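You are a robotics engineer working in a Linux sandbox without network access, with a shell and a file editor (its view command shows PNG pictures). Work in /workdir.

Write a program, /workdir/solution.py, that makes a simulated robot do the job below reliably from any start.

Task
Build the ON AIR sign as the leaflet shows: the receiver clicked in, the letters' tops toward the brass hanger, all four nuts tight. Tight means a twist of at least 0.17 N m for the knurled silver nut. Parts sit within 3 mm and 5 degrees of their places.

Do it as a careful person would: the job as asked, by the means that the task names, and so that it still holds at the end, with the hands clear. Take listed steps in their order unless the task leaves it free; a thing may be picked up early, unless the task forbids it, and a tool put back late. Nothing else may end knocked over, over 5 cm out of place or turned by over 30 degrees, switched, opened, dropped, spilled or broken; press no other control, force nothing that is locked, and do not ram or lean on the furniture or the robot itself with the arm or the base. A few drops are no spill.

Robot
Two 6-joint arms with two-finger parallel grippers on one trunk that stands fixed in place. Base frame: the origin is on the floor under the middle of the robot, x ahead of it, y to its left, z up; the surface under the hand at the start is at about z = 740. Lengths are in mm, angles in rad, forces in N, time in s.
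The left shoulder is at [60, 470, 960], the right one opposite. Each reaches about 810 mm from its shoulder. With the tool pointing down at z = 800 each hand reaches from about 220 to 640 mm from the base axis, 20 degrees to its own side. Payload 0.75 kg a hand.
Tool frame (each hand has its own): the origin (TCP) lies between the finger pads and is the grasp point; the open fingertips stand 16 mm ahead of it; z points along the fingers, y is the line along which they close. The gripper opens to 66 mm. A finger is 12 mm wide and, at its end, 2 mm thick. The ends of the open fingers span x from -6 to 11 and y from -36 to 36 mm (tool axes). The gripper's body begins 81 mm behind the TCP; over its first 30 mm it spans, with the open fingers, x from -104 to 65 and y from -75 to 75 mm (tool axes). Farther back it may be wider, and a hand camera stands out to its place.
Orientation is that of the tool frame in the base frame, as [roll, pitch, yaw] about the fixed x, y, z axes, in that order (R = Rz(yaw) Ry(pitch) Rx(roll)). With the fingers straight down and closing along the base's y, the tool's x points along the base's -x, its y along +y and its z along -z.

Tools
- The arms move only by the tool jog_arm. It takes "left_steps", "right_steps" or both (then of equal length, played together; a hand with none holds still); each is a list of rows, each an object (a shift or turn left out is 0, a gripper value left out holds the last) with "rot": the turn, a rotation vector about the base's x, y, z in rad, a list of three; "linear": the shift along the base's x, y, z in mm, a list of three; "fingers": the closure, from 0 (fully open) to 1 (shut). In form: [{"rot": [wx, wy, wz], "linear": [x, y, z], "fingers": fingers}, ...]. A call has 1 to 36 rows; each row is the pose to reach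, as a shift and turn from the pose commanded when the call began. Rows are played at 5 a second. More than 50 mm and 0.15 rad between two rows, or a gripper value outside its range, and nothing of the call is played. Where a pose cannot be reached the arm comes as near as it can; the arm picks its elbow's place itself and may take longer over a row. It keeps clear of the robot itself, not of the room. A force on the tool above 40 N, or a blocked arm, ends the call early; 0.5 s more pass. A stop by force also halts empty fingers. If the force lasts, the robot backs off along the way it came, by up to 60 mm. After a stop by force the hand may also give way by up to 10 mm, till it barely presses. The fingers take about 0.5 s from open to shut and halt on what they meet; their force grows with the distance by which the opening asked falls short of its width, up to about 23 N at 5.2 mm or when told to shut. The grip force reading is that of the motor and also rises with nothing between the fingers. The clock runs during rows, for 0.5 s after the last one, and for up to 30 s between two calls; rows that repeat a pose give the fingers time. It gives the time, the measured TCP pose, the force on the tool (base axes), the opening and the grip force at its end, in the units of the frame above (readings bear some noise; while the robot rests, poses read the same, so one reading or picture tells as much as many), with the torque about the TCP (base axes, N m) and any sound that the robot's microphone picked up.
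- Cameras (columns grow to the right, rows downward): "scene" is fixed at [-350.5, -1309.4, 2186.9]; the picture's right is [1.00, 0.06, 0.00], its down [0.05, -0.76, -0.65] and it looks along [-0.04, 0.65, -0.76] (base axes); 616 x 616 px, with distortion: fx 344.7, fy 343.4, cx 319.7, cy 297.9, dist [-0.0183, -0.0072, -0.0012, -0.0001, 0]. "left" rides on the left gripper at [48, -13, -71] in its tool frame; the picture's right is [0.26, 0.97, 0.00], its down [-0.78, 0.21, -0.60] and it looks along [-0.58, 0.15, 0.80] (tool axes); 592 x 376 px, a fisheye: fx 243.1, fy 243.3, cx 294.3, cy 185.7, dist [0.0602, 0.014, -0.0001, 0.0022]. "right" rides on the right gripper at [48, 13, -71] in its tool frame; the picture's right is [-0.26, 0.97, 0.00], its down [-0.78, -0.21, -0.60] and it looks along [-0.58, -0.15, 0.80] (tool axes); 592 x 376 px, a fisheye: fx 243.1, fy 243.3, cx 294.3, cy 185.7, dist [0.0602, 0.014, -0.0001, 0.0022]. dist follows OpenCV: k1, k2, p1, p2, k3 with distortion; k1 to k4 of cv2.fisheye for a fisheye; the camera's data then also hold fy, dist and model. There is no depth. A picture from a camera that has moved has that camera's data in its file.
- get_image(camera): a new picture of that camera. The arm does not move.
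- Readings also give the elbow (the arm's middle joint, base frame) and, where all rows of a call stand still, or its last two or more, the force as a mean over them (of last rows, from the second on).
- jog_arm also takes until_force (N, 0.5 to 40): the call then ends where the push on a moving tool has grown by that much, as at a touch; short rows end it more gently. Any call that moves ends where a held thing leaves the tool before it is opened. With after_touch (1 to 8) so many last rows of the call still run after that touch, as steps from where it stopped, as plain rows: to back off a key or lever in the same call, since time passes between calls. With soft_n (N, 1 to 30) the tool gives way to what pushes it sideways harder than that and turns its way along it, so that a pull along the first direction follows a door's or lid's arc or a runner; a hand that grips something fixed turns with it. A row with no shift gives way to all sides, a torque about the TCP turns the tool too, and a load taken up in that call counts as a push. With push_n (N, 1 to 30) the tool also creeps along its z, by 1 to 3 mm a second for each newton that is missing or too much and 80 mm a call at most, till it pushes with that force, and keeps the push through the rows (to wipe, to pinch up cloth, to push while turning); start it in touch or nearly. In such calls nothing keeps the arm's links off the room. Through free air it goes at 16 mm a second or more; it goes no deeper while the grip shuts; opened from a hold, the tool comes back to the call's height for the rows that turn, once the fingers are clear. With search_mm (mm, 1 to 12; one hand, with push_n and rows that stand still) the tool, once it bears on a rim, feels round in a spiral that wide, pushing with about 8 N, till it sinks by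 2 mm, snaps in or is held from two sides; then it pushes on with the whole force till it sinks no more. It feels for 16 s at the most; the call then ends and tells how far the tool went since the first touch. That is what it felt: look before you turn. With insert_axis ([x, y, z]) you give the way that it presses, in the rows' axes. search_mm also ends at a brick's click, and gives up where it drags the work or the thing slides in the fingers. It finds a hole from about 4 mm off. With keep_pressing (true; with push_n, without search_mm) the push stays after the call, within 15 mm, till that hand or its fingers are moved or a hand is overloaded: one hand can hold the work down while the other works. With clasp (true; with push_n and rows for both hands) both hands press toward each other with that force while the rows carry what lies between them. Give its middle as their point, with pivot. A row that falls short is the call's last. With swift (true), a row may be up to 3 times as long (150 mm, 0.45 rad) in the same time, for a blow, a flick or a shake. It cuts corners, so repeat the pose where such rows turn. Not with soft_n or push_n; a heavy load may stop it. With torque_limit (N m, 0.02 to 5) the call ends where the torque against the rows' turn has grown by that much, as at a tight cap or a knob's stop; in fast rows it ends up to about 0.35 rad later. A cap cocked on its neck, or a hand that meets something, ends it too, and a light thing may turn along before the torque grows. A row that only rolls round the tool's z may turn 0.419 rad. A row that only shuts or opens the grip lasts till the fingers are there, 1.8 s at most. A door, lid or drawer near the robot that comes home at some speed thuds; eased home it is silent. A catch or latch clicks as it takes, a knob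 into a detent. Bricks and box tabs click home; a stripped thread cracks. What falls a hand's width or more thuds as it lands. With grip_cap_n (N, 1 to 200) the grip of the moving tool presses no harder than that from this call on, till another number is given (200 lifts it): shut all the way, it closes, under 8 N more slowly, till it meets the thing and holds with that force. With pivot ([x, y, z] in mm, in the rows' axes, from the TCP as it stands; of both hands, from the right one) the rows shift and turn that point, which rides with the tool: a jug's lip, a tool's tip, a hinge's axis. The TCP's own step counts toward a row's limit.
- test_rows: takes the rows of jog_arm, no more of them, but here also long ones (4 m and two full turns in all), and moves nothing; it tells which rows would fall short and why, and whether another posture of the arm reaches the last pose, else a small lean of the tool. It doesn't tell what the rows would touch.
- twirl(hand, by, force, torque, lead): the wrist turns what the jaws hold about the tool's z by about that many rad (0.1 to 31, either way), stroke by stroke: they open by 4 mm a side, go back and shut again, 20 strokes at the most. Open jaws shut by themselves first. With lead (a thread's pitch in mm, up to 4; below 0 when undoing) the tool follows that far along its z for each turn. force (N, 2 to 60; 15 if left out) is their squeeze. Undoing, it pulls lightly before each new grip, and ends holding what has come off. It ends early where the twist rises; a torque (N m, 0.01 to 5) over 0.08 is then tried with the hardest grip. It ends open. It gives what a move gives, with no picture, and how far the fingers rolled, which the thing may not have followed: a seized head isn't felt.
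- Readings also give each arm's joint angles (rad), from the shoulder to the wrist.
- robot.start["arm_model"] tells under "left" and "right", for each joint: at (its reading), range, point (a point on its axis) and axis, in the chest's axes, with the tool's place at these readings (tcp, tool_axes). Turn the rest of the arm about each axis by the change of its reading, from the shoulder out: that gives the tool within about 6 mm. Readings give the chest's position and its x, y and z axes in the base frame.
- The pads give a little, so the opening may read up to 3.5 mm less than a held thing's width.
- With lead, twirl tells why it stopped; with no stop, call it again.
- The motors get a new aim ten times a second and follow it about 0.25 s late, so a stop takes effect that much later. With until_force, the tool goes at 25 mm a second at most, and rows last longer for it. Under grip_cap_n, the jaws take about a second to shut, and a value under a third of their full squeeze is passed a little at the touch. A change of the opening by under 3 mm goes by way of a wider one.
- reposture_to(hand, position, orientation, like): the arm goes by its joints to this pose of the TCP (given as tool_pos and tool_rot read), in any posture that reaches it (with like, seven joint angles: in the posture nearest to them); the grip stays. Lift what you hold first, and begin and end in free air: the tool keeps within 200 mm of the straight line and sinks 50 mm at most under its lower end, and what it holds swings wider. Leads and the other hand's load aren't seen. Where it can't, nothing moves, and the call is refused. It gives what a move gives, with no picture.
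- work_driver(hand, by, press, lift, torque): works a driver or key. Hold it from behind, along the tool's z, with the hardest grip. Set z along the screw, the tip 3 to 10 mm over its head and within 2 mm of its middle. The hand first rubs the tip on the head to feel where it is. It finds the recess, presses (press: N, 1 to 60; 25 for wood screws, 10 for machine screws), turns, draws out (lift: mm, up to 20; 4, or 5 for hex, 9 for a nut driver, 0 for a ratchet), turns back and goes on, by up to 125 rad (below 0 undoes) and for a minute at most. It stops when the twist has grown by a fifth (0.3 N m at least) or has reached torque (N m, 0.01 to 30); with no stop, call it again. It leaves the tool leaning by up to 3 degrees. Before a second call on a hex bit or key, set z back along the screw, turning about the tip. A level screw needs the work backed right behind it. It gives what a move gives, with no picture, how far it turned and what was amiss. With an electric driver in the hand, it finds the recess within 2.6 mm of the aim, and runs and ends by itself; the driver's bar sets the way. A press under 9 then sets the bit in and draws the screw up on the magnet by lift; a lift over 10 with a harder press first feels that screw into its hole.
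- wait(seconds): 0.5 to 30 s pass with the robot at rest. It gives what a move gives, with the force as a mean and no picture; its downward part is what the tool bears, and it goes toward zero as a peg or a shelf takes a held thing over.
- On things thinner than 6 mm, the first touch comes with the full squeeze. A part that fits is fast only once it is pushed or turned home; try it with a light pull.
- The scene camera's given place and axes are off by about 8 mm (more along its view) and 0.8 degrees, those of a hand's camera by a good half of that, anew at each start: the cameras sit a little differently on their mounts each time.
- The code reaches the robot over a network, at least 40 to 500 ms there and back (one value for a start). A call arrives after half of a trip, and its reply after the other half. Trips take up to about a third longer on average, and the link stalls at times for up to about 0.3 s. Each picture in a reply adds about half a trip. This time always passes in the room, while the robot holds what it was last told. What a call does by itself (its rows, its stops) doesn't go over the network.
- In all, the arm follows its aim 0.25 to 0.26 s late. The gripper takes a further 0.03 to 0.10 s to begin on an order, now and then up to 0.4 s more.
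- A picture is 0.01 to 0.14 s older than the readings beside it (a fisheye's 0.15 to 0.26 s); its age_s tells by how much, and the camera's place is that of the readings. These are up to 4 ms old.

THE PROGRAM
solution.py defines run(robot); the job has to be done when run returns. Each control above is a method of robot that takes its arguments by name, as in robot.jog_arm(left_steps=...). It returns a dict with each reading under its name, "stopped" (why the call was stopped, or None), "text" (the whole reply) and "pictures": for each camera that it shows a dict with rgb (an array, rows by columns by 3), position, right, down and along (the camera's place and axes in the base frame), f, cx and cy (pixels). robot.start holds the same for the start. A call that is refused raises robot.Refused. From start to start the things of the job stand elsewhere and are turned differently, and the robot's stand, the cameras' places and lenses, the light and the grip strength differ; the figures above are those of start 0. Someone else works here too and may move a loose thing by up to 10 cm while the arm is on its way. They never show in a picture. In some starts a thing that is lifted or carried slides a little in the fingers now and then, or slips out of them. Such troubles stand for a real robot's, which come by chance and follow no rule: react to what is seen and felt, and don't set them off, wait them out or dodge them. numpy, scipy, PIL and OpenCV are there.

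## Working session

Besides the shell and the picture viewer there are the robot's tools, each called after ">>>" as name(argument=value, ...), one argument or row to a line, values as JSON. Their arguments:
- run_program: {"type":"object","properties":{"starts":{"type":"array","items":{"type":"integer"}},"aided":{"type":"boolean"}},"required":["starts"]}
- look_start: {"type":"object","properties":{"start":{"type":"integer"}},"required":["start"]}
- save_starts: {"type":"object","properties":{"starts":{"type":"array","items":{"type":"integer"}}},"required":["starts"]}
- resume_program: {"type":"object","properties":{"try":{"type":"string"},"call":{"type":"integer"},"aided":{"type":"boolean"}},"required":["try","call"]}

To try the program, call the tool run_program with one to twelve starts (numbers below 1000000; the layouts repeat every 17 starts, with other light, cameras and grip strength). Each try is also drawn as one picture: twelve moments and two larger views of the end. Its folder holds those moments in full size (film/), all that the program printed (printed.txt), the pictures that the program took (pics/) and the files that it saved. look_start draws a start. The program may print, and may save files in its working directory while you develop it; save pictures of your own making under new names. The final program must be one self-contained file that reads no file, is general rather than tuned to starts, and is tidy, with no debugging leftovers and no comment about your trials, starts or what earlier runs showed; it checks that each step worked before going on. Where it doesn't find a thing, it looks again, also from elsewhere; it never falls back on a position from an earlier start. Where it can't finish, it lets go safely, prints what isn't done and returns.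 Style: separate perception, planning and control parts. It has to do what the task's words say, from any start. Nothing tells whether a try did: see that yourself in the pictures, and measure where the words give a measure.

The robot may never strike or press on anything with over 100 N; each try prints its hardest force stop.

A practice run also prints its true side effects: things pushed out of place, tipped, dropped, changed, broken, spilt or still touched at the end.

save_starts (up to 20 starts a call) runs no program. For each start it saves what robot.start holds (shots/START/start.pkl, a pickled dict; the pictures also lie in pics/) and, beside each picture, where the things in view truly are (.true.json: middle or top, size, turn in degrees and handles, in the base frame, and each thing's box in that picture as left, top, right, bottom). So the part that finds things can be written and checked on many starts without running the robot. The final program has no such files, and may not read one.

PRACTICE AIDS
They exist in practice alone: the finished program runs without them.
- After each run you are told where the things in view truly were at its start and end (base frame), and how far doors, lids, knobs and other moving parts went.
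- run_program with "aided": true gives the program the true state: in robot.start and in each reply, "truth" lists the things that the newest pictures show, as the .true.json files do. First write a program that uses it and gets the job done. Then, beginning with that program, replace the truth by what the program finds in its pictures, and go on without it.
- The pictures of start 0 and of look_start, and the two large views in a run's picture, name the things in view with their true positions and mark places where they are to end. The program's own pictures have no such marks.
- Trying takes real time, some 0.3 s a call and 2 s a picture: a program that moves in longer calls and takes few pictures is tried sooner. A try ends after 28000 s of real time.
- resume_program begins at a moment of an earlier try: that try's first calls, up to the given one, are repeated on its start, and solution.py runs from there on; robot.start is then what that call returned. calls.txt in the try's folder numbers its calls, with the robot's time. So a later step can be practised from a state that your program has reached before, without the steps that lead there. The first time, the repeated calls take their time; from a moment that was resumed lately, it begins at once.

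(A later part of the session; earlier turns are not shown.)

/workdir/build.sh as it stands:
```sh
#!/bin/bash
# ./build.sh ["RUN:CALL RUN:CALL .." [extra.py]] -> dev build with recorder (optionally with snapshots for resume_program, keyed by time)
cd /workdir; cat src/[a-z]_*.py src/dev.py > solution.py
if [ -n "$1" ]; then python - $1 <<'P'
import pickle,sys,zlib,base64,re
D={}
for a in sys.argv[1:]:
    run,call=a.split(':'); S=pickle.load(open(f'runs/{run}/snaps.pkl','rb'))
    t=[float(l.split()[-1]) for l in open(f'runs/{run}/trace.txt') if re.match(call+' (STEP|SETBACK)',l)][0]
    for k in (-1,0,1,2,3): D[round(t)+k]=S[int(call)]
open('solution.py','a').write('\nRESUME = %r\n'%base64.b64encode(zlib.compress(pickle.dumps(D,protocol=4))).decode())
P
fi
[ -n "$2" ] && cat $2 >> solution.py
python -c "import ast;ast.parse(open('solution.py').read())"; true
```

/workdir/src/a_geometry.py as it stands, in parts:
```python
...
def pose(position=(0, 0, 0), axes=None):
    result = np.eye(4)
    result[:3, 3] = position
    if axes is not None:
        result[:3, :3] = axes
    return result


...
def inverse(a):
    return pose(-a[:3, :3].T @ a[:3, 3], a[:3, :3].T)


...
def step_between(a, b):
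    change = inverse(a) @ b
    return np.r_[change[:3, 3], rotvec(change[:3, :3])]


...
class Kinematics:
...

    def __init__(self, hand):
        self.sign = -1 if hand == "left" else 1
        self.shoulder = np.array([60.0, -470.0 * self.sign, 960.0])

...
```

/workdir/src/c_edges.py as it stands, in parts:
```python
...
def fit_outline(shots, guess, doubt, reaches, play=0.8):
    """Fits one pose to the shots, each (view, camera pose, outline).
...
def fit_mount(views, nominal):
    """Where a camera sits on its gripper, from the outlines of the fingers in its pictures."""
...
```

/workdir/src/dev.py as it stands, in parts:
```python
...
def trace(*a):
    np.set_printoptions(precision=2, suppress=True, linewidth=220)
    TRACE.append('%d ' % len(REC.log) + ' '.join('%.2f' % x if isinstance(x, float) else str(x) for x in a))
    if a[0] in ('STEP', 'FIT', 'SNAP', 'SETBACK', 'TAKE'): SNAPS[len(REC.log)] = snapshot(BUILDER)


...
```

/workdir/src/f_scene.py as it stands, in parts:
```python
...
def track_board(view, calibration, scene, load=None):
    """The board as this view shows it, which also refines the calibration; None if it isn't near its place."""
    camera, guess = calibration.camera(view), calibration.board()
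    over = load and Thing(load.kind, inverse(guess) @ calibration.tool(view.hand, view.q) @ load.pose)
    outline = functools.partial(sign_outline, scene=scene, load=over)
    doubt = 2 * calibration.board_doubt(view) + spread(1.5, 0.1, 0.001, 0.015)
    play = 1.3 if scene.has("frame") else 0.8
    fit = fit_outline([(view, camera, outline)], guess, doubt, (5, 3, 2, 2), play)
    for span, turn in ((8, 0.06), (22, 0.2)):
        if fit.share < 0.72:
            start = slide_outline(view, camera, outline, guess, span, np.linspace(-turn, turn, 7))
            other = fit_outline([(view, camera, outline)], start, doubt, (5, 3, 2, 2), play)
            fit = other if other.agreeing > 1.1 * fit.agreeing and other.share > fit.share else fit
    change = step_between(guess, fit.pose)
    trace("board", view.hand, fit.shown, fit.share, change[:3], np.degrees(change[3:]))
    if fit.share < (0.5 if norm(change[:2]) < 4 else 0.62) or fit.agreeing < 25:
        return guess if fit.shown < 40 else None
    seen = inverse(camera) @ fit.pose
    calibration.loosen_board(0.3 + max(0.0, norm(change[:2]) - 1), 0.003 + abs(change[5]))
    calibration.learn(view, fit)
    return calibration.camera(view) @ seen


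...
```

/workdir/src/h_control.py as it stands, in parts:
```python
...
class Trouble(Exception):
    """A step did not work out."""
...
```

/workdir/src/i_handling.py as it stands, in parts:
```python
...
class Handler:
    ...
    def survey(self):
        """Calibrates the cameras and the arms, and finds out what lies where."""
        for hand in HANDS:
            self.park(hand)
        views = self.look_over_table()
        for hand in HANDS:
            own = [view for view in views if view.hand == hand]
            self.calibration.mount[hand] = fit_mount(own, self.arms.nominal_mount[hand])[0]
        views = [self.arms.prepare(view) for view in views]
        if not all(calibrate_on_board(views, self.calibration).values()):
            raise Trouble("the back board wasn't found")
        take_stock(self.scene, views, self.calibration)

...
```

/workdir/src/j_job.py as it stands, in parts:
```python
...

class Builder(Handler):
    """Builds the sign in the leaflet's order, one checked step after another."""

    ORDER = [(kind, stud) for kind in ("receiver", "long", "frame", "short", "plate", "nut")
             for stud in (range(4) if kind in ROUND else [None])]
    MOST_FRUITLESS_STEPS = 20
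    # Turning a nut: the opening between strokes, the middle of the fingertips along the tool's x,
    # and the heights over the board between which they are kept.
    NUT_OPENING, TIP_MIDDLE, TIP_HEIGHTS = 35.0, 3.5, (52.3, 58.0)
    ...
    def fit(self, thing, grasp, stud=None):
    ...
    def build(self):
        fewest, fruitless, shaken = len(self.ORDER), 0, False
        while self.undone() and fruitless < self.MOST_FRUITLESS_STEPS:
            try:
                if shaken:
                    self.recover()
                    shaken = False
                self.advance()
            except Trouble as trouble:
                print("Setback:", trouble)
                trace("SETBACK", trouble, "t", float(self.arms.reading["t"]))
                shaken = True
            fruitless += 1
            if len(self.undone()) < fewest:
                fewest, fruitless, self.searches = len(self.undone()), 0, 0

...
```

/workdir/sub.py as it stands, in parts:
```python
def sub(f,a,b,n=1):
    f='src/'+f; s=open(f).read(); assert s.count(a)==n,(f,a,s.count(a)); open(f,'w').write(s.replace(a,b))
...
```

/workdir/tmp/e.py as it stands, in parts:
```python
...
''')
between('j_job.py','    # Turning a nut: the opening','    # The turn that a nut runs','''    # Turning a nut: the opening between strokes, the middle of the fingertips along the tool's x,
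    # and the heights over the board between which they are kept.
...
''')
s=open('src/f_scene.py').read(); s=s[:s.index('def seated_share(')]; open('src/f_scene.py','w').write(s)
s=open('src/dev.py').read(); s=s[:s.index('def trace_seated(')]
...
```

```bash
cd /workdir && cat > final.py <<'P'
import glob,re,ast,sys,collections
src=''.join(open(f).read() for f in sorted(glob.glob('src/[a-z]_*.py')))
lines=[l for l in src.split('\n') if not re.match(r'\s*trace(_jog|_aim)?\(',l)]
text=re.sub(r'\n{4,}','\n\n\n','\n'.join(lines)).rstrip()+'\n'
tree=ast.parse(text); assert 'trace' not in text
open(sys.argv[1] if len(sys.argv)>1 else 'tmp/final.py','w').write(text)
loads=collections.Counter()
for n in ast.walk(tree):
    if isinstance(n,ast.Name) and isinstance(n.ctx,ast.Load): loads[n.id]+=1
    if isinstance(n,ast.Attribute) and isinstance(n.ctx,ast.Load): loads[n.attr]+=1
for n in ast.walk(tree):
    if isinstance(n,(ast.FunctionDef,ast.ClassDef)) and not loads[n.name] and n.name not in('run','__init__'): print('unused def',n.name)
    if isinstance(n,ast.alias) and not loads[n.asname or n.name]: print('unused import',n.name)
    if isinstance(n,ast.Name) and isinstance(n.ctx,ast.Store) and not loads[n.id] and n.id!='_': print('unused name',n.id,n.lineno)
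    if isinstance(n,ast.Attribute) and isinstance(n.ctx,ast.Store) and not loads[n.attr]: print('unused attr',n.attr,n.lineno)
    if isinstance(n,ast.FunctionDef):
        L={m.id for m in ast.walk(n) if isinstance(m,ast.Name) and isinstance(m.ctx,ast.Load)}
        for m in ast.walk(n):
            if isinstance(m,ast.Name) and isinstance(m.ctx,ast.Store) and m.id not in L and m.id!='_': print('unused local',n.name,m.id,m.lineno)
        for a in n.args.args:
            if a.arg not in L and a.arg!='self': print('unused arg',n.name,a.arg)
import builtins
defined={n.name for n in ast.walk(tree) if isinstance(n,(ast.FunctionDef,ast.ClassDef))}|{n.id for n in ast.walk(tree) if isinstance(n,ast.Name) and isinstance(n.ctx,ast.Store)}|{n.arg for n in ast.walk(tree) if isinstance(n,ast.arg)}|{n.asname or n.name for n in ast.walk(tree) if isinstance(n,ast.alias)}|{n.name for n in ast.walk(tree) if isinstance(n,ast.ExceptHandler)}|set(dir(builtins))
for n in ast.walk(tree):
    if isinstance(n,ast.Name) and n.id not in defined: print('undefined',n.id,n.lineno)
print(len(text.split('\n')),'lines; longest',max(map(len,text.split('\n'))),sum(len(l)>125 for l in text.split('\n')))
P
python final.py; sed -n 18,170p src/a_geometry.py; cat src/d_calib.py
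```

```text
unused arg receiver_outline eye
unused local measure_held change 1181
2485 lines; longest 131 5
# =====================================================================================
# Geometry
# =====================================================================================

HANDS = ("left", "right")
UP = np.array([0.0, 0.0, 1.0])
norm = np.linalg.norm


def rot(vector):
    return cv2.Rodrigues(np.array(vector, float))[0]


def rotvec(matrix):
    return Rotation.from_matrix(matrix).as_rotvec()


def rot_x(angle):
    return rot([angle, 0, 0])


def rot_y(angle):
    return rot([0, angle, 0])


def rot_z(angle):
    return rot([0, 0, angle])


def pose(position=(0, 0, 0), axes=None):
    result = np.eye(4)
    result[:3, 3] = position
    if axes is not None:
        result[:3, :3] = axes
    return result


def level_pose(xy, z, yaw=0.0):
    return pose([xy[0], xy[1], z], rot_z(yaw))


def inverse(a):
    return pose(-a[:3, :3].T @ a[:3, 3], a[:3, :3].T)


def stepped(a, step):
    return a @ pose(step[:3], rot(step[3:]))


def step_between(a, b):
    change = inverse(a) @ b
    return np.r_[change[:3, 3], rotvec(change[:3, :3])]


def raised(a, height):
    return pose([0, 0, height]) @ a


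def blend(a, b, share):
    return stepped(a, share * step_between(a, b))


def carry(a, points):
    return np.asarray(points, float) @ a[:3, :3].T + a[:3, 3]


def adjoint(a):
    """Turns a step in the axes of `a` into the same motion in the axes that `a` is given in."""
    axes = a[:3, :3]
    return np.block([[axes, np.cross(a[:3, 3], axes.T).T], [np.zeros((3, 3)), axes]])


def yaw_of(a):
    return float(np.arctan2(a[1, 0], a[0, 0]))


def lean_of(a):
    return float(np.arccos(np.clip(abs(a[2, 2]), 0, 1)))


def wrapped(angle, period=2 * np.pi):
    return (angle + period / 2) % period - period / 2


def spread(shift, height, lean, yaw):
    """Covariance of a step, from its standard deviations."""
    return np.diag(np.square([shift, shift, height, lean, lean, yaw]))


class Kinematics:
    """One arm as its motors see it: joint angles to the tool's pose and back."""

    UPPER_ARM, FOREARM, HAND = np.array([60.0, 0.0, 300.0]), 300.0, 199.7
    TOOL_AXES = np.array([[0.0, 0, 1], [0, 1, 0], [-1, 0, 0]])
    LOW = np.array([-3.0, -1.75, 0.45, -3.0, -1.75, -2.95])
    HIGH = np.array([3.0, 1.18, 3.0, 3.0, 2.12, 2.95])

    def __init__(self, hand):
        self.sign = -1 if hand == "left" else 1
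        self.shoulder = np.array([60.0, -470.0 * self.sign, 960.0])

    def forward(self, q):
        axes = rot_z(self.sign * q[0]) @ rot_y(q[1])
        elbow = self.shoulder + axes @ self.UPPER_ARM
        axes = axes @ rot_y(q[2] - np.pi / 2)
        wrist = elbow + self.FOREARM * axes[:, 0]
        axes = axes @ rot_x(self.sign * q[3]) @ rot_y(q[4]) @ rot_x(self.sign * q[5])
        return pose(wrist + self.HAND * axes[:, 0], axes @ self.TOOL_AXES)

    def backward(self, tool):
        """Joint angles with the elbow up, or None where the wrist is out of reach."""
        wrist = tool[:3, 3] - self.HAND * tool[:3, 2] - self.shoulder
        far, upper, fore = norm(wrist), norm(self.UPPER_ARM), self.FOREARM
        if not 50 < far < upper + fore:
            return None
        heading = np.arctan2(wrist[1], wrist[0])
        kink = np.arctan2(self.UPPER_ARM[0], self.UPPER_ARM[2])
        rise = np.arcsin(wrist[2] / far) + np.arccos((upper**2 + far**2 - fore**2) / (2 * upper * far))
        shoulder = np.pi / 2 - kink - rise
        elbow = np.pi + kink - np.arccos((upper**2 + fore**2 - far**2) / (2 * upper * fore))
        rest = (rot_z(heading) @ rot_y(shoulder + elbow - np.pi / 2)).T @ tool[:3, :3] @ self.TOOL_AXES.T
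        return np.array([self.sign * heading, shoulder, elbow,
                         self.sign * np.arctan2(rest[1, 0], -rest[2, 0]),
                         np.arccos(np.clip(rest[0, 0], -1, 1)),
                         self.sign * np.arctan2(rest[0, 1], rest[0, 2])])

    def slopes(self, q, point):
        """How a point on the tool shifts, and the tool turns, with each joint."""
        here = self.forward(q)
        moved = [self.forward(q + 1e-5 * unit) for unit in np.eye(6)]
        return np.array([np.r_[carry(there, point) - carry(here, point), rotvec(there[:3, :3] @ here[:3, :3].T)]
                         for there in moved]).T / 1e-5

    def roll_room(self, q):
        """How far the wrist can still turn clockwise, and anticlockwise, as seen from behind the tool."""
        return self.HIGH[5] - self.sign * q[5], self.sign * q[5] - self.LOW[5]

    def allows(self, q):
        return q is not None and bool(np.all(q > self.LOW) and np.all(q < self.HIGH)) \
            and q[4] > 0.18 and abs(q[3]) < 1.5


def tool_pose(position, yaw=0.0, lean=0.0):
    """Fingers down with the camera looking along `yaw`, then leaning that way by `lean`."""
    return pose(position, rot_z(yaw) @ rot_y(-lean) @ np.diag([-1.0, 1.0, -1.0]))


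# =====================================================================================
# Perception: where the hands and the board truly are
# =====================================================================================

class Calibration:
    """A Kalman filter over each arm's errors (joint offsets, shoulder pose) and the board's place."""

    ARM = {"left": slice(0, 12), "right": slice(12, 24)}
    BOARD = slice(24, 27)
    ARM_DOUBT = np.array([0.015, 0.02, 0.02, 0.04, 0.04, 0.04, 2, 2, 4, 0.004, 0.004, 0.002])
    PICTURE_NOISE = spread(0.7, 0.7, 0.004, 0.004)

    def __init__(self):
        self.kinematics = {hand: Kinematics(hand) for hand in HANDS}
        self.mount = {}
        self.state = np.zeros(27)
        self.covariance = np.diag(np.r_[self.ARM_DOUBT, self.ARM_DOUBT, 1, 1, 1] ** 2)

    def _stand(self, hand, state):
        shoulder = pose(self.kinematics[hand].shoulder)
        return stepped(shoulder, state[self.ARM[hand]][6:]) @ inverse(shoulder)

    def tool(self, hand, q, state=None):
        state = self.state if state is None else state
        return self._stand(hand, state) @ self.kinematics[hand].forward(q + state[self.ARM[hand]][:6])

    def joints(self, hand, tool):
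        """The joint readings at which the tool truly has this pose, or None."""
        q = self.kinematics[hand].backward(inverse(self._stand(hand, self.state)) @ tool)
        return None if q is None else q - self.state[self.ARM[hand]][:6]

    def camera(self, view, state=None):
        return self.tool(view.hand, view.q, state) @ self.mount[view.hand]

    def board(self, state=None):
        x, y, yaw = (self.state if state is None else state)[self.BOARD]
        return level_pose((x, y), TABLE + HEIGHT["board"], yaw)

    def loosen_board(self, shift, yaw):
        self.covariance[self.BOARD, self.BOARD] += np.diag(np.square([shift, shift, yaw]))

    def set_board(self, board, shift, yaw):
        self.state[self.BOARD] = board[0, 3], board[1, 3], yaw_of(board)
        self.covariance[self.BOARD, :] = self.covariance[:, self.BOARD] = 0
        self.loosen_board(shift, yaw)

    def _linearised(self, view, state):
        """The board in the view's camera, how that changes with the state, and the arm's own scatter."""
        def seen(at):
            return inverse(self.camera(view, at)) @ self.board(at)
        here, slope = seen(state), np.zeros((6, 27))
        for i in itertools.chain(range(27)[self.ARM[view.hand]], range(27)[self.BOARD]):
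            slope[:, i] = step_between(here, seen(state + 1e-5 * np.eye(27)[i])) / 1e-5
        lever = adjoint(inverse(self.board(state)) @ self.tool(view.hand, view.q, state))
        return here, slope, lever @ self.PICTURE_NOISE @ lever.T

    def board_doubt(self, view):
        _, slope, noise = self._linearised(view, self.state)
        return slope @ self.covariance @ slope.T + noise

    def learn(self, view, fit):
        """Takes in a fit of the board that was made with the present state."""
        seen = inverse(self.camera(view)) @ fit.pose
        fit_noise = np.linalg.inv(fit.firmness / 6 + np.linalg.inv(spread(30, 30, 0.3, 0.3)))
        state = self.state
        for _ in range(2):
            here, slope, noise = self._linearised(view, state)
            miss = step_between(here, seen) + slope @ (state - self.state)
            total = np.linalg.inv(slope @ self.covariance @ slope.T + noise + fit_noise)
            gain = self.covariance @ slope.T @ total
            state = self.state + gain @ miss
        self.state, self.covariance = state, self.covariance - gain @ slope @ self.covariance
        self.covariance = (self.covariance + self.covariance.T) / 2
```

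```bash
cd /workdir && cat src/e_find.py
```

```text
# =====================================================================================
# Perception: finding things on the table
# =====================================================================================

BENCH, GRID = ((160.0, -640.0), (800.0, 640.0)), 2.0


class TopView:
    """A picture redrawn as seen from straight above, for things at one height."""

    def __init__(self, view, camera, z, pitch, area=BENCH):
        xs, ys = (np.arange(area[0][i], area[1][i], pitch) for i in (0, 1))
        self.points = np.stack(np.broadcast_arrays(xs[None], ys[:, None], z), -1)
        pixels = view.lens.project(carry(inverse(camera), self.points))
        sight = camera[:3, 3] - self.points
        far = norm(sight, axis=2)
        self.colour = sample(view.image, pixels)
        self.detail = view.shows(pixels) * sight[..., 2] / far * view.lens.focal[0] / far


def table_colour(view, camera):
    top = TopView(view, camera, TABLE, 8.0, ((220, -520), (680, 520)))
    colours = top.colour[top.detail > 0.3 * top.detail.max()] + 4
    red, green, blue = colours.T
    wood = colours[(red > 1.03 * green) & (red < 1.4 * green) & (red > 1.22 * blue) & (red < 2.1 * blue) & (red > 70)]
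    return np.median(wood, axis=0) if len(wood) > 20 else np.array([200.0, 165.0, 120.0])


def tints(colour, wood):
    """Against the table's colour: lightness, greyness (0 for wood, 1 for grey, below 0 for gold), redness."""
    red, green, blue = np.moveaxis((colour + 4) / wood, -1, 0)
    return (red + green) / 2, np.log(blue / red) / np.log(wood[0] / wood[2]), np.log(red / green) / 0.6


LOOKS_LIKE = {
    "board": lambda light, grey, red: np.clip(2 * grey - 0.4, 0, 1) * np.clip(4.5 - 4 * light, 0, 1),
    "frame": lambda light, grey, red: np.maximum(np.clip(-3 * grey - 0.6, 0, 1) * (red < 0.3), np.clip(8 * light - 9, 0, 1)),
    "plate": lambda light, grey, red: np.clip(2 * red - 0.6, 0, 1) * (light > 0.3),
    "receiver": lambda light, grey, red: np.clip(2 * grey - 0.4, 0, 1) * np.clip(4 * light - 3, 0, 1),
    "rest": lambda light, grey, red: np.clip(10 * red - 0.5, 0, 1) * (red < 0.5),
    "table": lambda light, grey, red: (np.abs(grey) < 0.4) * (np.abs(red) < 0.25) * (light > 0.45) * 1.0,
}


def mosaic(views, calibration, kind, z, pitch, area=BENCH):
    """How much each spot looks like this kind of thing (NaN where unseen), and the spots' places."""
    total, weight = 0.0, 0.0
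    for view in views:
        top = TopView(view, calibration.camera(view), z, pitch, area)
        total = total + top.detail**3 * LOOKS_LIKE[kind](*tints(top.colour, view.wood))
        weight = weight + top.detail**3
    return np.where(weight > 0.005, total / (weight + 1e-12), np.nan).astype(np.float32), top.points


def stencil(kind, yaw, pitch):
    """Weights that are positive on the thing and negative on what should lie bare around it."""
    reach = {"plate": 95, "receiver": 38, "rest": 122}.get(kind, 145)
    ticks = np.arange(-(reach // pitch), reach // pitch + 1) * pitch
    local = np.stack(np.meshgrid(ticks, ticks), -1) @ rot_z(yaw)[:2, :2]

    def within(half, margin=0, centre=(0, 0)):
        return np.all(np.abs(local - centre) < np.add(half, margin), axis=-1)

    if kind == "plate":
        on, around = on_letter(local, 1.5), within((70, 62))
    elif kind == "receiver":
        on, around = within(RECEIVER), within(RECEIVER, 8)
    elif kind == "rest":
        on, around = (np.any([within(half, margin, at) for half, at in REST_BARS], axis=0) for margin in (0, 14))
    else:
        on, around = within(PANEL) & ~(within(WINDOW) & (kind == "frame")), within(PANEL, 14)
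    around = around & ~on
    return (on / on.sum() - around / around.sum()).astype(np.float32)


def spot_flat_things(views, calibration, kind, z, count, area=BENCH, near=None):
    """The likeliest poses of a board, frame, plate, rest or receiver, best first."""
    pitch = {"plate": 2.5, "receiver": 2.5}.get(kind, 4.0)
    likeness, points = mosaic(views, calibration, kind, z, pitch, area)
    likeness = np.nan_to_num(likeness, nan=0.25)
    yaws = np.arange(0, 2 * np.pi if kind == "plate" else np.pi, np.pi / (18 if kind == "receiver" else 36))
    scores = np.array([cv2.filter2D(likeness, -1, stencil(kind, yaw, pitch), borderType=cv2.BORDER_CONSTANT)
                       for yaw in yaws])
    best, poses = scores.max(0), []
    if near is not None:
        best *= np.exp(-(norm(points[..., :2] - near, axis=2) / 330) ** 2)
    for _ in range(count):
        at = np.unravel_index(best.argmax(), best.shape)
        if best[at] < (0.1 if kind == "rest" else 0.15):
            break
        poses.append(level_pose(points[at], z, yaws[scores[:, at[0], at[1]].argmax()]))
        best[norm(points - points[at], axis=2) < (30 if kind == "receiver" else 60)] = 0
    return poses


def prospect(view, camera, outline, thing):
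    """How well a view shows a thing: the share of its outline in sight, and that weighed by nearness."""
    seen = inverse(camera) @ thing
    eye = inverse(seen)[:3, 3]
    share = view.shows(view.lens.project(carry(seen, outline(eye)[:, :3]))).mean()
    return share, share * eye[2] / norm(eye) ** 2


def fit_board_anew(view, camera, guess):
    """The board from a rough guess, which may be a half turn out."""
    fits = []
    for flip in (0, np.pi):
        start = slide_outline(view, camera, board_outline, guess @ pose(axes=rot_z(flip)), 45, np.linspace(-0.12, 0.12, 7))
        fits.append(fit_outline([(view, camera, board_outline)], start, spread(20, 20, 0.08, 0.1), (10, 7, 4, 2, 2)))
    return max(fits, key=lambda fit: fit.agreeing)


def calibrate_on_board(views, calibration):
    """Finds the board in these views and learns the arms' errors from it. Gives the views used, by hand."""
    used = {hand: 0 for hand in HANDS}
    for guess in spot_flat_things(views, calibration, "board", TABLE + HEIGHT["board"], 3):
        ranked = [(prospect(view, calibration.camera(view), board_outline, guess), view) for view in views]
        ranked = [view for (share, _), view in sorted(ranked, key=lambda entry: -entry[0][1]) if share > 0.45]
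        for view in ranked[:3] + ranked:
            camera = calibration.camera(view)
            if view.learnt or norm(camera[:3, 3] - guess[:3, 3]) > 480:
                continue
            if sum(used.values()) == 0:
                fit = fit_board_anew(view, camera, guess)
            else:
                start = slide_outline(view, camera, board_outline, calibration.board(), 20 if used[view.hand] else 45,
                                      np.linspace(-0.08, 0.08, 5))
                doubt = 4 * calibration.board_doubt(view) + spread(3, 1, 0.005, 0.02)
                fit = fit_outline([(view, camera, board_outline)], start, doubt, (8, 5, 3, 2, 2))
            trace("calib", view.hand, fit.shown, fit.share, step_between(calibration.board(), fit.pose))
            if fit.share > 0.68 and fit.agreeing > 70:
                if sum(used.values()) == 0:
                    calibration.set_board(fit.pose, 50, 0.3)
                calibration.learn(view, fit)
                view.learnt = True
                used[view.hand] += 1
        if sum(used.values()):
            break
    return used


@dataclass(eq=False)
class Thing:
    kind: str
    pose: np.ndarray
    weight: float = 1.0

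    @property
    def xy(self):
        return self.pose[:2, 3]


def round_scores(view, camera, kind, z, area):
    """How well each spot shows the top of such a part: contrast all round its rim, and a hole or none."""
    pitch, radius = 1.5, FACE_RADIUS[kind]
    top = TopView(view, camera, z, pitch, area)

    def logged(colour, channel):
        return cv2.GaussianBlur(np.log(colour[..., channel] + 12), (0, 0), 0.7)

    def ring(image, distance):
        turns = np.arange(12) * np.pi / 6
        return np.array([cv2.warpAffine(image, np.array([[1, 0, x], [0, 1, y]]), image.shape[::-1],
                                        borderMode=cv2.BORDER_REPLICATE)
                         for x, y in distance / pitch * np.c_[np.cos(turns), np.sin(turns)]])

    shade = logged(top.colour, 0 if kind == "short" else 2)
    inside = ring(shade, radius - 2.8)
    hole = inside.mean(0) - shade
    if kind == "short":
        foot = logged(TopView(view, camera, z - HEIGHT[kind], pitch, area).colour, 0)
        rim = np.maximum(ring(shade, radius + 3), ring(foot, radius + 3)) - inside
        middle = 3 * hole + 0.1
    else:
        rim = inside - ring(shade, radius + 3)
        middle = hole if kind == "long" else 0.6 - 4 * np.abs(hole)
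    seen = cv2.erode(top.detail.astype(np.float32), np.ones((int(1.6 * radius / pitch),) * 2, np.uint8)) > 0.4
    return np.minimum(np.sort(rim, axis=0)[1:6].mean(0), middle) * seen, top


def spot_round_parts(view, camera, area, kinds=ROUND, floor=TABLE):
    found = []
    for kind in kinds:
        z = floor + HEIGHT[kind]
        score, top = round_scores(view, camera, kind, z, area)
        peaks = (score > 0.11) & (score == cv2.dilate(score, np.ones((11, 11), np.uint8)))
        for at in zip(*np.nonzero(peaks)):
            fit = fit_outline([(view, camera, OUTLINES[kind])], pose(top.points[at]), spread(3, 1.5, 0.01, 0.01), (3, 2))
            if fit.share > 0.6:
                found.append(Thing(kind, pose([*fit.pose[:2, 3], z]), min(score[at], 0.5) * fit.share * top.detail[at] ** 2))
    return found


def spot_receivers(view, calibration, area):
    camera, z, found = calibration.camera(view), TABLE + HEIGHT["receiver"], []
    for guess in spot_flat_things([view], calibration, "receiver", z, 3, area):
        start = slide_outline(view, camera, receiver_outline, guess, 6, np.linspace(-0.2, 0.2, 5))
        fit = fit_outline([(view, camera, receiver_outline)], start, spread(4, 1.5, 0.01, 0.15), (4, 2, 2))
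        if fit.share > 0.7 and fit.shown > 45:
            nearness = view.lens.focal[0] * (camera[2, 3] - z) / norm(camera[:3, 3] - fit.pose[:3, 3]) ** 2
            found.append(Thing("receiver", level_pose(fit.pose[:2, 3], z, yaw_of(fit.pose)), 0.5 * fit.share * nearness**2))
    return found


def around(xy, reach):
    return np.subtract(xy, reach), np.add(xy, reach)


def spot_small_parts(views, calibration):
    """All small parts that these views show standing on the table, the surest first."""
    sightings = []
    for view in views:
        camera = calibration.camera(view)
        low, high = around(camera[:2, 3] + 60 * camera[:2, 2], 270)
        area = np.maximum(low, (STAND_FRONT, -600)), np.minimum(high, (760, 600))
        sightings += spot_round_parts(view, camera, area) + spot_receivers(view, calibration, area)
    groups = []
    for sighting in sorted(sightings, key=lambda thing: -thing.weight):
        same = [g for g in groups if g[0].kind == sighting.kind and norm(g[0].xy - sighting.xy) < 12]
        if same:
            same[0].append(sighting)
        else:
            groups.append([sighting])
    parts = []
    for group in sorted(groups, key=lambda g: -sum(thing.weight for thing in g)):
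        weights = [thing.weight for thing in group]
        xy = np.average([thing.xy for thing in group], axis=0, weights=weights)
        if all(norm(xy - part.xy) > 17 for part in parts):
            parts.append(Thing(group[0].kind, level_pose(xy, group[0].pose[2, 3], yaw_of(group[0].pose)), sum(weights)))
    return parts


def spot_panel(views, calibration, kind, area=BENCH):
    """The frame or the plate, wherever it lies, or None."""
    outline = OUTLINES[kind]
    for guess in spot_flat_things(views, calibration, kind, TABLE + (19 if kind == "frame" else 26), 3, area):
        guess = raised(guess, -LETTER_AXIS) if kind == "plate" else guess
        ranked = sorted(views, key=lambda view: -prospect(view, calibration.camera(view), outline, guess)[1])
        for view in ranked[:3]:
            fit = refit_panel(view, calibration.camera(view), kind, guess, 15)
            if fit is not None:
                return Thing(kind, fit.pose)
    return None


def refit_panel(view, camera, kind, guess, span):
    start = slide_outline(view, camera, OUTLINES[kind], guess, span, np.linspace(-0.1, 0.1, 5))
    fit = fit_outline([(view, camera, OUTLINES[kind])], start, spread(6, 8, 0.1, 0.08), (6, 4, 3, 2, 2))
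    trace("panel", kind, fit.shown, fit.share, fit.pose[:3, 3], lean_of(fit.pose))
    return fit if fit.share > 0.6 and fit.agreeing > 70 else None


def spot_rest(views, calibration, panel):
    """The rest under or beside a panel, or None."""
    poses = spot_flat_things(views, calibration, "rest", TABLE + REST_HEIGHT, 1, around(panel.xy, 300), panel.xy)
    return poses[0] if poses else None


def shows_table(view, camera, points):
    """For each of these points that is in the picture, whether it has the table's colour."""
    pixels = view.lens.project(carry(inverse(camera), points))
    return LOOKS_LIKE["table"](*tints(sample(view.image, pixels), view.wood))[view.shows(pixels)] > 0
```

```bash
cd /workdir && sed -n 1,180p src/c_edges.py; sed -n 202,303p src/c_edges.py; sed -n 352,372p src/c_edges.py
```

```text
# =====================================================================================
# Perception: pictures and outlines
# =====================================================================================

class Lens:
    """The fisheye of a hand camera."""

    def __init__(self, picture):
        self.focal = np.array([picture["f"], picture["fy"]], float)
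        self.centre = np.array([picture["cx"], picture["cy"]], float)
        self.k = np.array(picture["dist"], float)
        self.size = picture["rgb"].shape[:2]

    def project(self, points):
        off = np.hypot(points[..., 0], points[..., 1]) + 1e-9
        angle = np.arctan2(off, points[..., 2])
        a2, k = angle * angle, self.k
        scale = angle * (1 + a2 * (k[0] + a2 * (k[1] + a2 * (k[2] + a2 * k[3])))) / off
        return points[..., :2] * scale[..., None] * self.focal + self.centre

    def blind(self, mount, gap):
        """The pixels that show no scene: the picture's rim and the fingers."""
        fingers = np.zeros(self.size, np.uint8)
        share = np.linspace(0, 1, 7)[:, None, None, None]
        for side, hull in itertools.product((-1, 1), FINGER_HULLS):
            corners = np.array(hull, float)
            corners[:, 1] = side * (corners[:, 1] + gap / 2)
            corners = carry(inverse(mount), corners)
            lines = np.round(self.project(corners[:, None] * share + corners[None] * (1 - share))).astype(np.int32)
            for k, j, i in itertools.combinations(range(len(hull)), 3):
                cv2.fillPoly(fingers, [np.vstack([lines[:, i, j], lines[:, k, i], lines[:, j, k]])], 1)
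        return np.maximum(self.rim(), cv2.dilate(fingers, cv2.getStructuringElement(cv2.MORPH_ELLIPSE, (7, 7))))

    def rim(self):
        rows, columns = np.indices(self.size)
        rim = (np.hypot(columns - self.centre[0], rows - self.centre[1]) > 293).astype(np.uint8)
        rim[:4] = rim[-4:] = rim[:, :4] = rim[:, -4:] = 1
        return rim


def sample(image, pixels):
    grid = pixels.reshape(-1, pixels.shape[-2], 2).astype(np.float32)
    values = cv2.remap(image, grid[..., 0], grid[..., 1], cv2.INTER_LINEAR, borderMode=cv2.BORDER_REPLICATE)
    return values.reshape(pixels.shape[:-1] + image.shape[2:])


@dataclass(eq=False)
class View:
    """A hand camera's picture, with the arm's state when it was taken."""
    hand: str
    q: np.ndarray
    gap: float
    lens: Lens
    image: np.ndarray
    blind: np.ndarray = None
    wood: np.ndarray = None
    learnt: bool = False

    def shows(self, pixels):
        return sample(self.blind, pixels) == 0


# An outline has one row for each point on an edge: its place, the edge's direction, the
# direction out of the thing, and the way the colour changes going out (0: any way).
ANY, BRIGHTER, DARKER = np.zeros(3), np.full(3, 1 / 3), np.full(3, -1 / 3)
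TO_WOOD, FROM_RED = np.array([[0.5, 0.35, 0.15], [-0.55, 0.45, 0.3]])
FROM_WHITE, FROM_SILVER = np.array([[0.25, -0.25, -0.9], [0.9, -0.1, -1.0]])


def edge_rows(points, along, outward, colour):
    return np.hstack([np.broadcast_to(part, points.shape) for part in (points, along, outward, colour)])


def edge_line(a, b, outward, colour, count):
    a, b = np.array(a, float), np.array(b, float)
    return edge_rows(a + (np.arange(count)[:, None] + 0.5) / count * (b - a), (b - a) / norm(b - a), outward, colour)


def edge_rectangle(half, z, colour, pitch, corner, centre=(0, 0), hollow=False):
    sides = []
    for axis, sign in itertools.product((0, 1), (-1, 1)):
        out, run = sign * np.eye(3)[axis], (half[1 - axis] - corner) * np.eye(3)[1 - axis]
        middle = np.r_[centre, z] + out * half[axis]
        sides.append(edge_line(middle - run, middle + run, -out if hollow else out, colour, int(2 * norm(run) / pitch)))
    return np.vstack(sides)


def edge_circle(centre, radius, colour, count, hollow=False):
    angle = np.arange(count) * 2 * np.pi / count
    out = np.c_[np.cos(angle), np.sin(angle), 0 * angle]
    return edge_rows(centre + radius * out, np.cross(UP, out), -out if hollow else out, colour)


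def edge_flanks(centre, radius, low, high, eye, colour, count):
    """The two sides of an upright cylinder."""
    towards = eye[:2] - centre
    far = max(norm(towards), 1e-6)
    if far < 4 * radius:
        return np.zeros((0, 12))
    towards, cosine = towards / far, radius / far
    across = np.sqrt(1 - cosine**2) * np.array([-towards[1], towards[0]])
    outs = [cosine * towards + sign * across for sign in (-1, 1)]
    return np.vstack([edge_line(np.r_[centre + radius * out, low], np.r_[centre + radius * out, high],
                                np.r_[out, 0], colour, count) for out in outs])


def lifted(edges, height):
    return edges + height * np.eye(12)[2]


def facing(edges, eye):
    sight = eye - edges[:, :3]
    return (sight * edges[:, 6:9]).sum(1) / norm(sight, axis=1)


def silhouette(top, depth, eye, least=0.03):
    """Of a slab: its top edges on the far side, its bottom edges on the near side."""
    face = facing(top, eye)
    bottom = top[face > least].copy()
    bottom[:, 2] -= depth
    bottom[:, 8] = -1
    return np.vstack([top[face <= 0.03], bottom])


SPINE, SPINE_ALONG = letter_spine(2.5)
SPINE_TREE = cKDTree(letter_spine(1.0)[0])


def on_letter(xy, margin):
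    return np.isfinite(SPINE_TREE.query(xy, distance_upper_bound=LETTER_RADIUS + margin)[0])


def crossing(eye, points, z):
    """Where the lines of sight to these points cross a level."""
    return (eye + (points - eye) * ((z - eye[2]) / (points[:, 2] - eye[2]))[:, None])[:, :2]


def hides(kind, a, eye, points, margin=1.0):
    """Which of the points below it a thing with the pose `a` hides from the eye."""
    points, eye = carry(inverse(a), points), carry(inverse(a), eye)
    low, high = (LETTER_FOOT, LETTER_AXIS) if kind == "plate" else (-HEIGHT[kind], 0)
    at = np.array([crossing(eye, points, z) for z in np.linspace(low, high, 3)])
    if kind == "plate":
        within = on_letter(at, margin + 0.5)
    elif kind == "frame":
        within = np.all(np.abs(at) - margin - 1 < PANEL, axis=2) & np.any(np.abs(at) + margin + 1 > WINDOW, axis=2)
    elif kind == "receiver":
        within = np.all(np.abs(at) < np.add(RECEIVER, margin), axis=2)
    else:
        within = norm(at, axis=2) < RADIUS[kind] + margin
    return within.any(0) & (points[:, 2] < low - 0.5)


def finger_outline(eye, gap):
    edges = []
    for side in (-1, 1):
        def at(x, out, z):
            return np.array([x, side * (gap / 2 + out), z])
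        inner_face_seen = gap / 2 - side * eye[1]
        if inner_face_seen > 8:
            edges.append(edge_line(at(-2.54, 0.45, 11.1), at(-25.19, 6.86, -50), [-1, -0.3 * side, 0], BRIGHTER, 30))
        if inner_face_seen > 12:
            edges.append(edge_line(at(0.4, 0.04, FINGERTIP), at(6.5, 0.04, FINGERTIP), UP, BRIGHTER, 8))
        edges.append(edge_line(at(9.69, 3.96, 11.4), at(16.12, 18.41, -21), [0.3, side, 0.3], BRIGHTER, 24))
    return np.vstack(edges)


def stud_outline(eye, stud, low=0.0):
    tip = edge_circle(np.r_[stud, STUD_HEIGHT], 2.2, ANY, 12)
    flanks = edge_flanks(stud, STUD_RADIUS, low + 4, STUD_HEIGHT - 3, eye, ANY, max(0, int((48 - low) / 4)))
    return np.vstack([tip[facing(tip, eye) < -0.2], flanks])


def foot_outline(eye, centre, kind):
    """The sides and the near bottom edge of a dark spacer."""
    foot = edge_circle(centre, RADIUS[kind], BRIGHTER, 24)
    flanks = edge_flanks(centre[:2], RADIUS[kind], centre[2] + 1, centre[2] + HEIGHT[kind] - 3, eye, BRIGHTER, 4)
    return np.vstack([foot[facing(foot, eye) > 0.05], flanks])


def frame_outline(eye):
    holes = [edge_circle(np.r_[stud, 0], BORE["frame"], DARKER, 12, hollow=True) for stud in STUDS]
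    return np.vstack([silhouette(rim, SHEET, eye, 0.3) for rim in (FRAME_RIM, FRAME_WINDOW)] + holes)


def plate_outline(eye):
    """The letters, which are walls with a rounded top and foot, where they don't overlap in the picture."""
    edges = []
    for sign in (-1, 1):
        out = sign * np.c_[SPINE_ALONG[:, 1], -SPINE_ALONG[:, 0]]
        aside = ((eye[:2] - SPINE) * out).sum(1)
        axis = np.where(aside > LETTER_RADIUS, LETTER_FOOT, LETTER_AXIS)
        angle = np.arctan2(eye[2] - axis, aside) - np.arccos(np.minimum(1, LETTER_RADIUS / np.hypot(aside, eye[2] - axis)))
        outward = np.c_[out * np.cos(angle)[:, None], np.sin(angle)]
        edges.append(edge_rows(np.c_[SPINE, axis] + LETTER_RADIUS * outward, np.c_[SPINE_ALONG, 0 * angle], outward, FROM_RED))
    edges = np.vstack(edges)
    beside = edges[:, :3] + 1.2 * edges[:, 6:9]
    return edges[~np.any([on_letter(crossing(eye, beside, z), 0) for z in np.linspace(LETTER_FOOT, LETTER_AXIS, 3)], axis=0)]


def receiver_outline(eye):
    return edge_rectangle(RECEIVER, 0, FROM_WHITE, 2, 2)


def round_outline(eye, kind):
    radius, origin = FACE_RADIUS[kind], np.zeros(3)
    rim = edge_circle(origin, radius, TO_WOOD if kind == "short" else FROM_SILVER, 36)
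    if kind == "short":
        edges = [silhouette(rim, HEIGHT[kind], eye), edge_flanks(origin[:2], radius, -12, -2, eye, TO_WOOD, 5)]
    else:
        edges = [rim]
    if kind != "nut":
        edges.append(edge_circle(origin, BORE[kind], DARKER, 14, hollow=True))
    return np.vstack(edges)


def held_round_outline(eye, kind):
    """Between the fingers a part's faces mirror all sorts of things, so any change of colour counts."""
    top, origin = edge_circle(np.zeros(3), FACE_RADIUS[kind], ANY, 36), np.zeros(2)
    foot = edge_circle(-HEIGHT[kind] * UP, (FACE_RADIUS[kind] + RADIUS[kind]) / 2, ANY, 24)
    edges = [top, foot[facing(foot, eye) > 0.1], edge_flanks(origin, RADIUS[kind], 2 - HEIGHT[kind], -3, eye, ANY, 6)]
    if kind != "nut":
        edges.append(edge_circle(np.zeros(3), BORE[kind], ANY, 14, hollow=True))
    return np.vstack(edges)


OUTLINES = {"board": board_outline, "frame": frame_outline, "plate": plate_outline, "receiver": receiver_outline,
            **{kind: functools.partial(round_outline, kind=kind) for kind in ROUND}}


# =====================================================================================
# Perception: fitting outlines to pictures
# =====================================================================================

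@dataclass
class Fit:
    """A thing's pose, how firmly the picture fixes it, and how much of its outline agrees."""
    pose: np.ndarray
    firmness: np.ndarray
    agreeing: int
    shown: int

    @property
    def share(self):
        return self.agreeing / max(self.shown, 1)


def projected(view, seen, edges):
    """Pixels, outward normals and tangents of the edges of a thing with the pose `seen` in the camera."""
    points = carry(seen, edges[:, :3])
    pixels = view.lens.project(points)
    along = view.lens.project(points + 0.1 * edges[:, 3:6] @ seen[:3, :3].T) - pixels
    along /= norm(along, axis=1, keepdims=True) + 1e-12
    out = view.lens.project(points + 0.1 * edges[:, 6:9] @ seen[:3, :3].T) - pixels
    normal = np.c_[along[:, 1], -along[:, 0]]
    return pixels, normal * np.where((normal * out).sum(1) < 0, -1, 1)[:, None], along


def contrast(change, colour):
    return np.where(np.any(colour != 0, axis=-1), (change * colour).sum(-1), norm(change, axis=-1) / 1.732)


def find_edges(view, seen, edges, reach):
    """Looks across each edge for the nearest strong change of colour."""
    pixels, normal, along = projected(view, seen, edges)
    shown = view.shows(pixels)
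    if not shown.any():
        return None
    edges, pixels, normal, along = edges[shown], pixels[shown], normal[shown], along[shown]
    offsets = np.arange(-reach - 1, reach + 1.01, 0.5)
    strip = pixels[:, None] + offsets[:, None] * normal[:, None]
    colours = sum(sample(view.image, strip + k * along[:, None]) for k in (-1, 0, 1)) / 3
    score, offsets = contrast(colours[:, 2:] - colours[:, :-2], edges[:, None, 9:]), offsets[1:-1]
    peak = (score[:, 1:-1] >= score[:, :-2]) & (score[:, 1:-1] > score[:, 2:]) & view.shows(strip[:, 2:-2])
    merit = peak * np.sqrt(np.maximum(score[:, 1:-1], 0)) * np.exp(-0.5 * (offsets[1:-1] / reach) ** 2)
    best, rows = merit.argmax(1) + 1, np.arange(len(edges))
    before, top, after = score[rows, best - 1], score[rows, best], score[rows, best + 1]
    offset = offsets[best] + 0.25 * (before - after) / np.minimum(before - 2 * top + after, -1e-6)
    weight = np.where((merit.max(1) > 0) & (top > 2.5), np.minimum(top / 12, 1), 0)
    return edges[:, :3], pixels + np.clip(offset, -reach, reach)[:, None] * normal, normal, weight


        shown = view.shows(pixels)
        score = (np.tanh(contrast(change, edges[:, 9:]) / 30) * shown).sum(1) / (shown.sum(1) + 0.2 * len(edges))
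        best = max(best, (score.max(), thing @ pose(shifts[score.argmax()])), key=lambda entry: entry[0])
    return best[1]


def fit_mount(views, nominal):
    """Where a camera sits on its gripper, from the outlines of the fingers in its pictures."""
    shots = [(View(v.hand, v.q, v.gap, v.lens, np.minimum(v.image, 110), v.lens.rim()), np.eye(4),
              functools.partial(finger_outline, gap=v.gap)) for v in views]
    about_camera = adjoint(nominal)
    doubt = about_camera @ spread(3, 3, 0.006, 0.006) @ about_camera.T
    starts = [np.zeros(3)] + [sign * 3 * np.eye(3)[axis] for axis in (0, 1) for sign in (-1, 1)]
    fits = [fit_outline(shots[:3], inverse(pose(start) @ nominal), doubt, (24, 14, 8, 4, 2)) for start in starts]
    rough = max(fits, key=lambda fit: fit.agreeing)
    fit = fit_outline(shots, rough.pose, doubt, (4, 2, 2))
    return inverse(fit.pose), fit.share
```

```bash
cd /workdir && python - <<'P'
from sub import *
sub('f_scene.py','''    change = step_between(guess, fit.pose)
    trace("held", kind, fit.shown, fit.share, fit.pose[:3, 3], change[:3], np.degrees(change[3:]))
''','''    trace("held", kind, fit.shown, fit.share, fit.pose[:3, 3], step_between(guess, fit.pose)[:3], np.degrees(step_between(guess, fit.pose)[3:]))
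''')
sub('c_edges.py','''    fit = fit_outline(shots, rough.pose, doubt, (4, 2, 2))
    return inverse(fit.pose), fit.share
''','''    return inverse(fit_outline(shots, rough.pose, doubt, (4, 2, 2)).pose)
''')
sub('i_handling.py','fit_mount(own, self.arms.nominal_mount[hand])[0]','fit_mount(own, self.arms.nominal_mount[hand])')
sub('j_job.py','''            except Trouble as trouble:
                print("Setback:", trouble)
                trace(''','''            except SETBACKS as trouble:
                print("Setback:", trouble)
                trace(''')
sub('j_job.py','''                return
            except Trouble as trouble:''','''                return
            except SETBACKS as trouble:''')
sub('j_job.py','''class Builder(Handler):''','''# What makes a step fail: a trouble, or a picture from which nothing can be worked out.
SETBACKS = (Trouble, ValueError, cv2.error)


class Builder(Handler):''')
P
python final.py; awk 'length>125' tmp/final.py; grep -n "fit_mount" toy.py; cat > x10.py <<'P'


Builder.ORDER = Builder.ORDER[:1]
_intro, _put, _n = Builder.introduce, Builder.put_down, []


def _bad_intro(self, hand, seat):
    if not _n:
        _n.append(1)
        raise Trouble("test")
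    return _intro(self, hand, seat)


def _bad_put(self, hand, place):
    raise Trouble("test put")


Builder.introduce, Builder.put_down = _bad_intro, _bad_put
P
./build.sh "021_start422:101" x10.py
```

```text
unused arg receiver_outline eye
2487 lines; longest 131 5
    return np.vstack([silhouette(FRAME_RIM, SHEET, eye, 0.3), np.c_[FRAME_WINDOW[:, :9], np.tile(DARKER, (len(FRAME_WINDOW), 1))]])
        edges.append(edge_rows(np.c_[SPINE, axis] + LETTER_RADIUS * outward, np.c_[SPINE_ALONG, 0 * angle], outward, FROM_RED))
                options.append((cost + clearing + 1.5 * abs(step_between(board, goal)[5]) + 50 * (blocked & sweep).any(), goal))
            options += [(cost + grasp.cost + self.strain(grasp.hand, place @ grasp.grip), (grasp, place)) for grasp in grasps]
                 + np.maximum(330 - reach, 0) / 25 + np.maximum(250 - spots[:, 0], 0) / 15 + norm(spots - part.xy, axis=1) / 300)
45:G['take_stock']=stock; G['fit_mount']=lambda v,n:(n,1); G['measure_held']=lambda *a:None
```

>>> resume_program(
  try="021_start422",
  call=100,
  aided=true,
)

```text
start 422: the program ran to its end; ended at 344 s after 67 calls; force stops 0; side effects: none; picture: runs/023_start422/film.png
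truly, at the start (base frame, mm): studded back board middle [419.0, 22.0, 774.0], turned -89.0 degrees; gold frame middle [495.0, 290.0, 757.0], turned -90.0 degrees; lettered clear plate middle [421.0, -315.0, 762.0], turned 97.0 degrees; long silver spacer middle [424.0, -126.0, 752.0], turned -120.0 degrees; short black spacer middle [520.0, 161.0, 747.0], turned 125.0 degrees; long silver spacer middle [607.0, -349.0, 752.0], turned -58.0 degrees; short black spacer middle [247.0, -269.0, 747.0], turned -50.0 degrees; long silver spacer middle [262.0, 273.0, 752.0], turned 7.0 degrees; short black spacer middle [248.0, 133.0, 747.0], turned -179.0 degrees; short black spacer middle [243.0, -206.0, 747.0], turned 168.0 degrees; white receiver middle [288.0, -45.0, 748.0], turned -115.0 degrees; knurled silver nut middle [585.0, 55.0, 747.0], turned -96.0 degrees; knurled silver nut middle [322.0, -243.0, 747.0], turned -65.0 degrees; knurled silver nut middle [333.0, 240.0, 747.0], turned 69.0 degrees; knurled silver nut middle [300.0, -164.0, 747.0], turned 70.0 degrees; red neon reel middle [775.0, -350.0, 758.0], turned 171.0 degrees
truly, at the end (base frame, mm): studded back board middle [342.0, 1.0, 774.0], turned -89.0 degrees; gold frame middle [495.0, 290.0, 757.0], turned -90.0 degrees; lettered clear plate middle [421.0, -315.0, 762.0], turned 97.0 degrees; long silver spacer middle [424.0, -126.0, 752.0], turned -120.0 degrees; short black spacer middle [520.0, 161.0, 747.0], turned 125.0 degrees; long silver spacer middle [607.0, -349.0, 752.0], turned -58.0 degrees; short black spacer middle [247.0, -269.0, 747.0], turned -50.0 degrees; long silver spacer middle [596.0, -163.0, 752.0], turned 142.0 degrees; short black spacer middle [243.0, -206.0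, 747.0], turned 168.0 degrees; white receiver middle [312.0, 1.0, 763.0], turned -88.0 degrees; knurled silver nut middle [585.0, 55.0, 747.0], turned -96.0 degrees; knurled silver nut middle [322.0, -243.0, 747.0], turned -65.0 degrees; knurled silver nut middle [300.0, -164.0, 747.0], turned 70.0 degrees; label feeder middle [496.0, 655.0, 777.0], turned -90.0 degrees
Setback: test
Setback: test put
Setback: test put
The sign is built.
```

```bash
cd /workdir; cat runs/023*/trace.txt | grep -v -E "nudge|held|board left" | cut -c1-200 | sed -n 10,60p
```

```text
7 grip receiver 23.10 24.00
8 moved left [273.66 197.91 805.75] by 40.00 miss [ 2.56 -2.16 -1.2 ] [-0.09 -0.52 -0.13]
9 FIT receiver None left 530.82
9 SETBACK test t 241.40
10 moved left [276.4  195.85 850.  ] by 46.04 miss [-0.67  1.18  0.64] [-0.05  0.13 -0.13]
10 SETBACK test put t 245.00
10 SETBACK test put t 245.00
11 moved left [272.29 198.71 824.35] by 26.58 miss [ 1.11 -0.24  2.  ] [-0.01 -0.39 -0.17]
12 jog left {'push_n': 5} [276.1  194.84 813.98] [0.6, -0.1, 2.8] 23.10 
13 jog left {'push_n': 5} [276.87 194.28 797.56] [0.8, -0.5, 3.1] 23.10 
14 jog left {'push_n': 5} [277.04 193.91 780.65] [0.5, -0.1, 3.4] 23.10 
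15 jog left {'push_n': 5} [277.52 193.45 765.32] [-0.6, 0.1, 5.7] 23.10 
18 moved left [277.42 193.35 845.42] by 80.00 miss [-1.03  1.61 -3.14] [0.13 0.39 0.1 ]
21 moved left [275.89 194.15 850.  ] by 7.52 miss [ 1.19 -1.    1.03] [-0.18 -0.28 -0.11]
22 moved left [315.8   23.91 915.  ] by 186.72 miss [ 0.13 -0.06  1.74] [-0.15 -0.02 -0.1 ]
24 moved left [280.84 218.22 915.  ] by 211.64 miss [-1.93 -1.27  0.36] [-0.08 -0.26  0.29]
26 moved left [252.65 196.05 915.  ] by 513.79 miss [-0.12 -1.41  0.66] [ 0.04 -0.28 -0.33]
27 parts receiver(275,197)1.1 nut(329,242)0.8 short(245,134)0.8 long(257,274)0.4 nut(298,-162)0.3 short(241,-206)0.2 long(422,-123)0.4 short(245,-265)0.2 short(518,165)1.2 nut(321,-240)0.8 long(595,-1
27 STEP receiver [None] t 278.80
27 TAKE receiver left [275.34 197.31] lean 0.00 cost 6.00
28 moved left [276.62 195.16 834.35] by 298.93 miss [-1.94  0.2   0.24] [ 0.03  0.29 -0.12]
29 part receiver 60 1.00 [ 0.22  0.26 -1.1 ]
29 newcomers
30 moved left [276.28 195.22 791.35] by 43.14 miss [-0.25 -0.23 -0.33] [-0.03  0.18  0.03]
31 part receiver 60 1.00 [-0.48 -0.09 -1.32]
32 moved left [276.6  194.86 764.35] by 26.34 miss [-0.66  0.39 -0.19] [0.04 0.06 0.05]
33 part receiver 60 0.98 [ 0.25  0.3  -0.91]
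34 grip receiver 23.10 24.00
35 moved left [276.56 194.37 804.45] by 40.00 miss [ 0.54 -0.8  -0.22] [ 0.05 -0.12  0.04]
36 FIT receiver None left 530.35
37 moved left [309.91   0.11 805.67] by 286.12 miss [-1.56  0.25  0.83] [-0.18  0.14 -0.36]
39 moved left [309.8    0.07 790.62] by 15.74 miss [-0.79 -1.03  1.75] [-0.12 -0.15 -0.17]
57 aim receiver 2.20 h 3.9 [ 0.22  0.75 -0.03] yaw 0.16
59 depths [3.82] aside [ 0.97 -0.28] F [-0.6, 1.7, -0.2]
60 jog left {'push_n': 14} [309.98  -0.78 778.02] [-5.7, 11.5, 16.1] 23.10 heard: snap
63 moved left [311.29  -1.47 850.  ] by 71.69 miss [-0.74  1.1  -2.79] [ 0.16  0.04 -0.24]
66 moved left [280. 400. 930.] by 493.23 miss [-0.18  0.45 -1.35] [-0.02  0.12  0.09]
67 moved right [ 280. -400.  930.] by 2.18 miss [-0.48 -1.37 -0.55] [ 0.04  0.01 -0.12]
```

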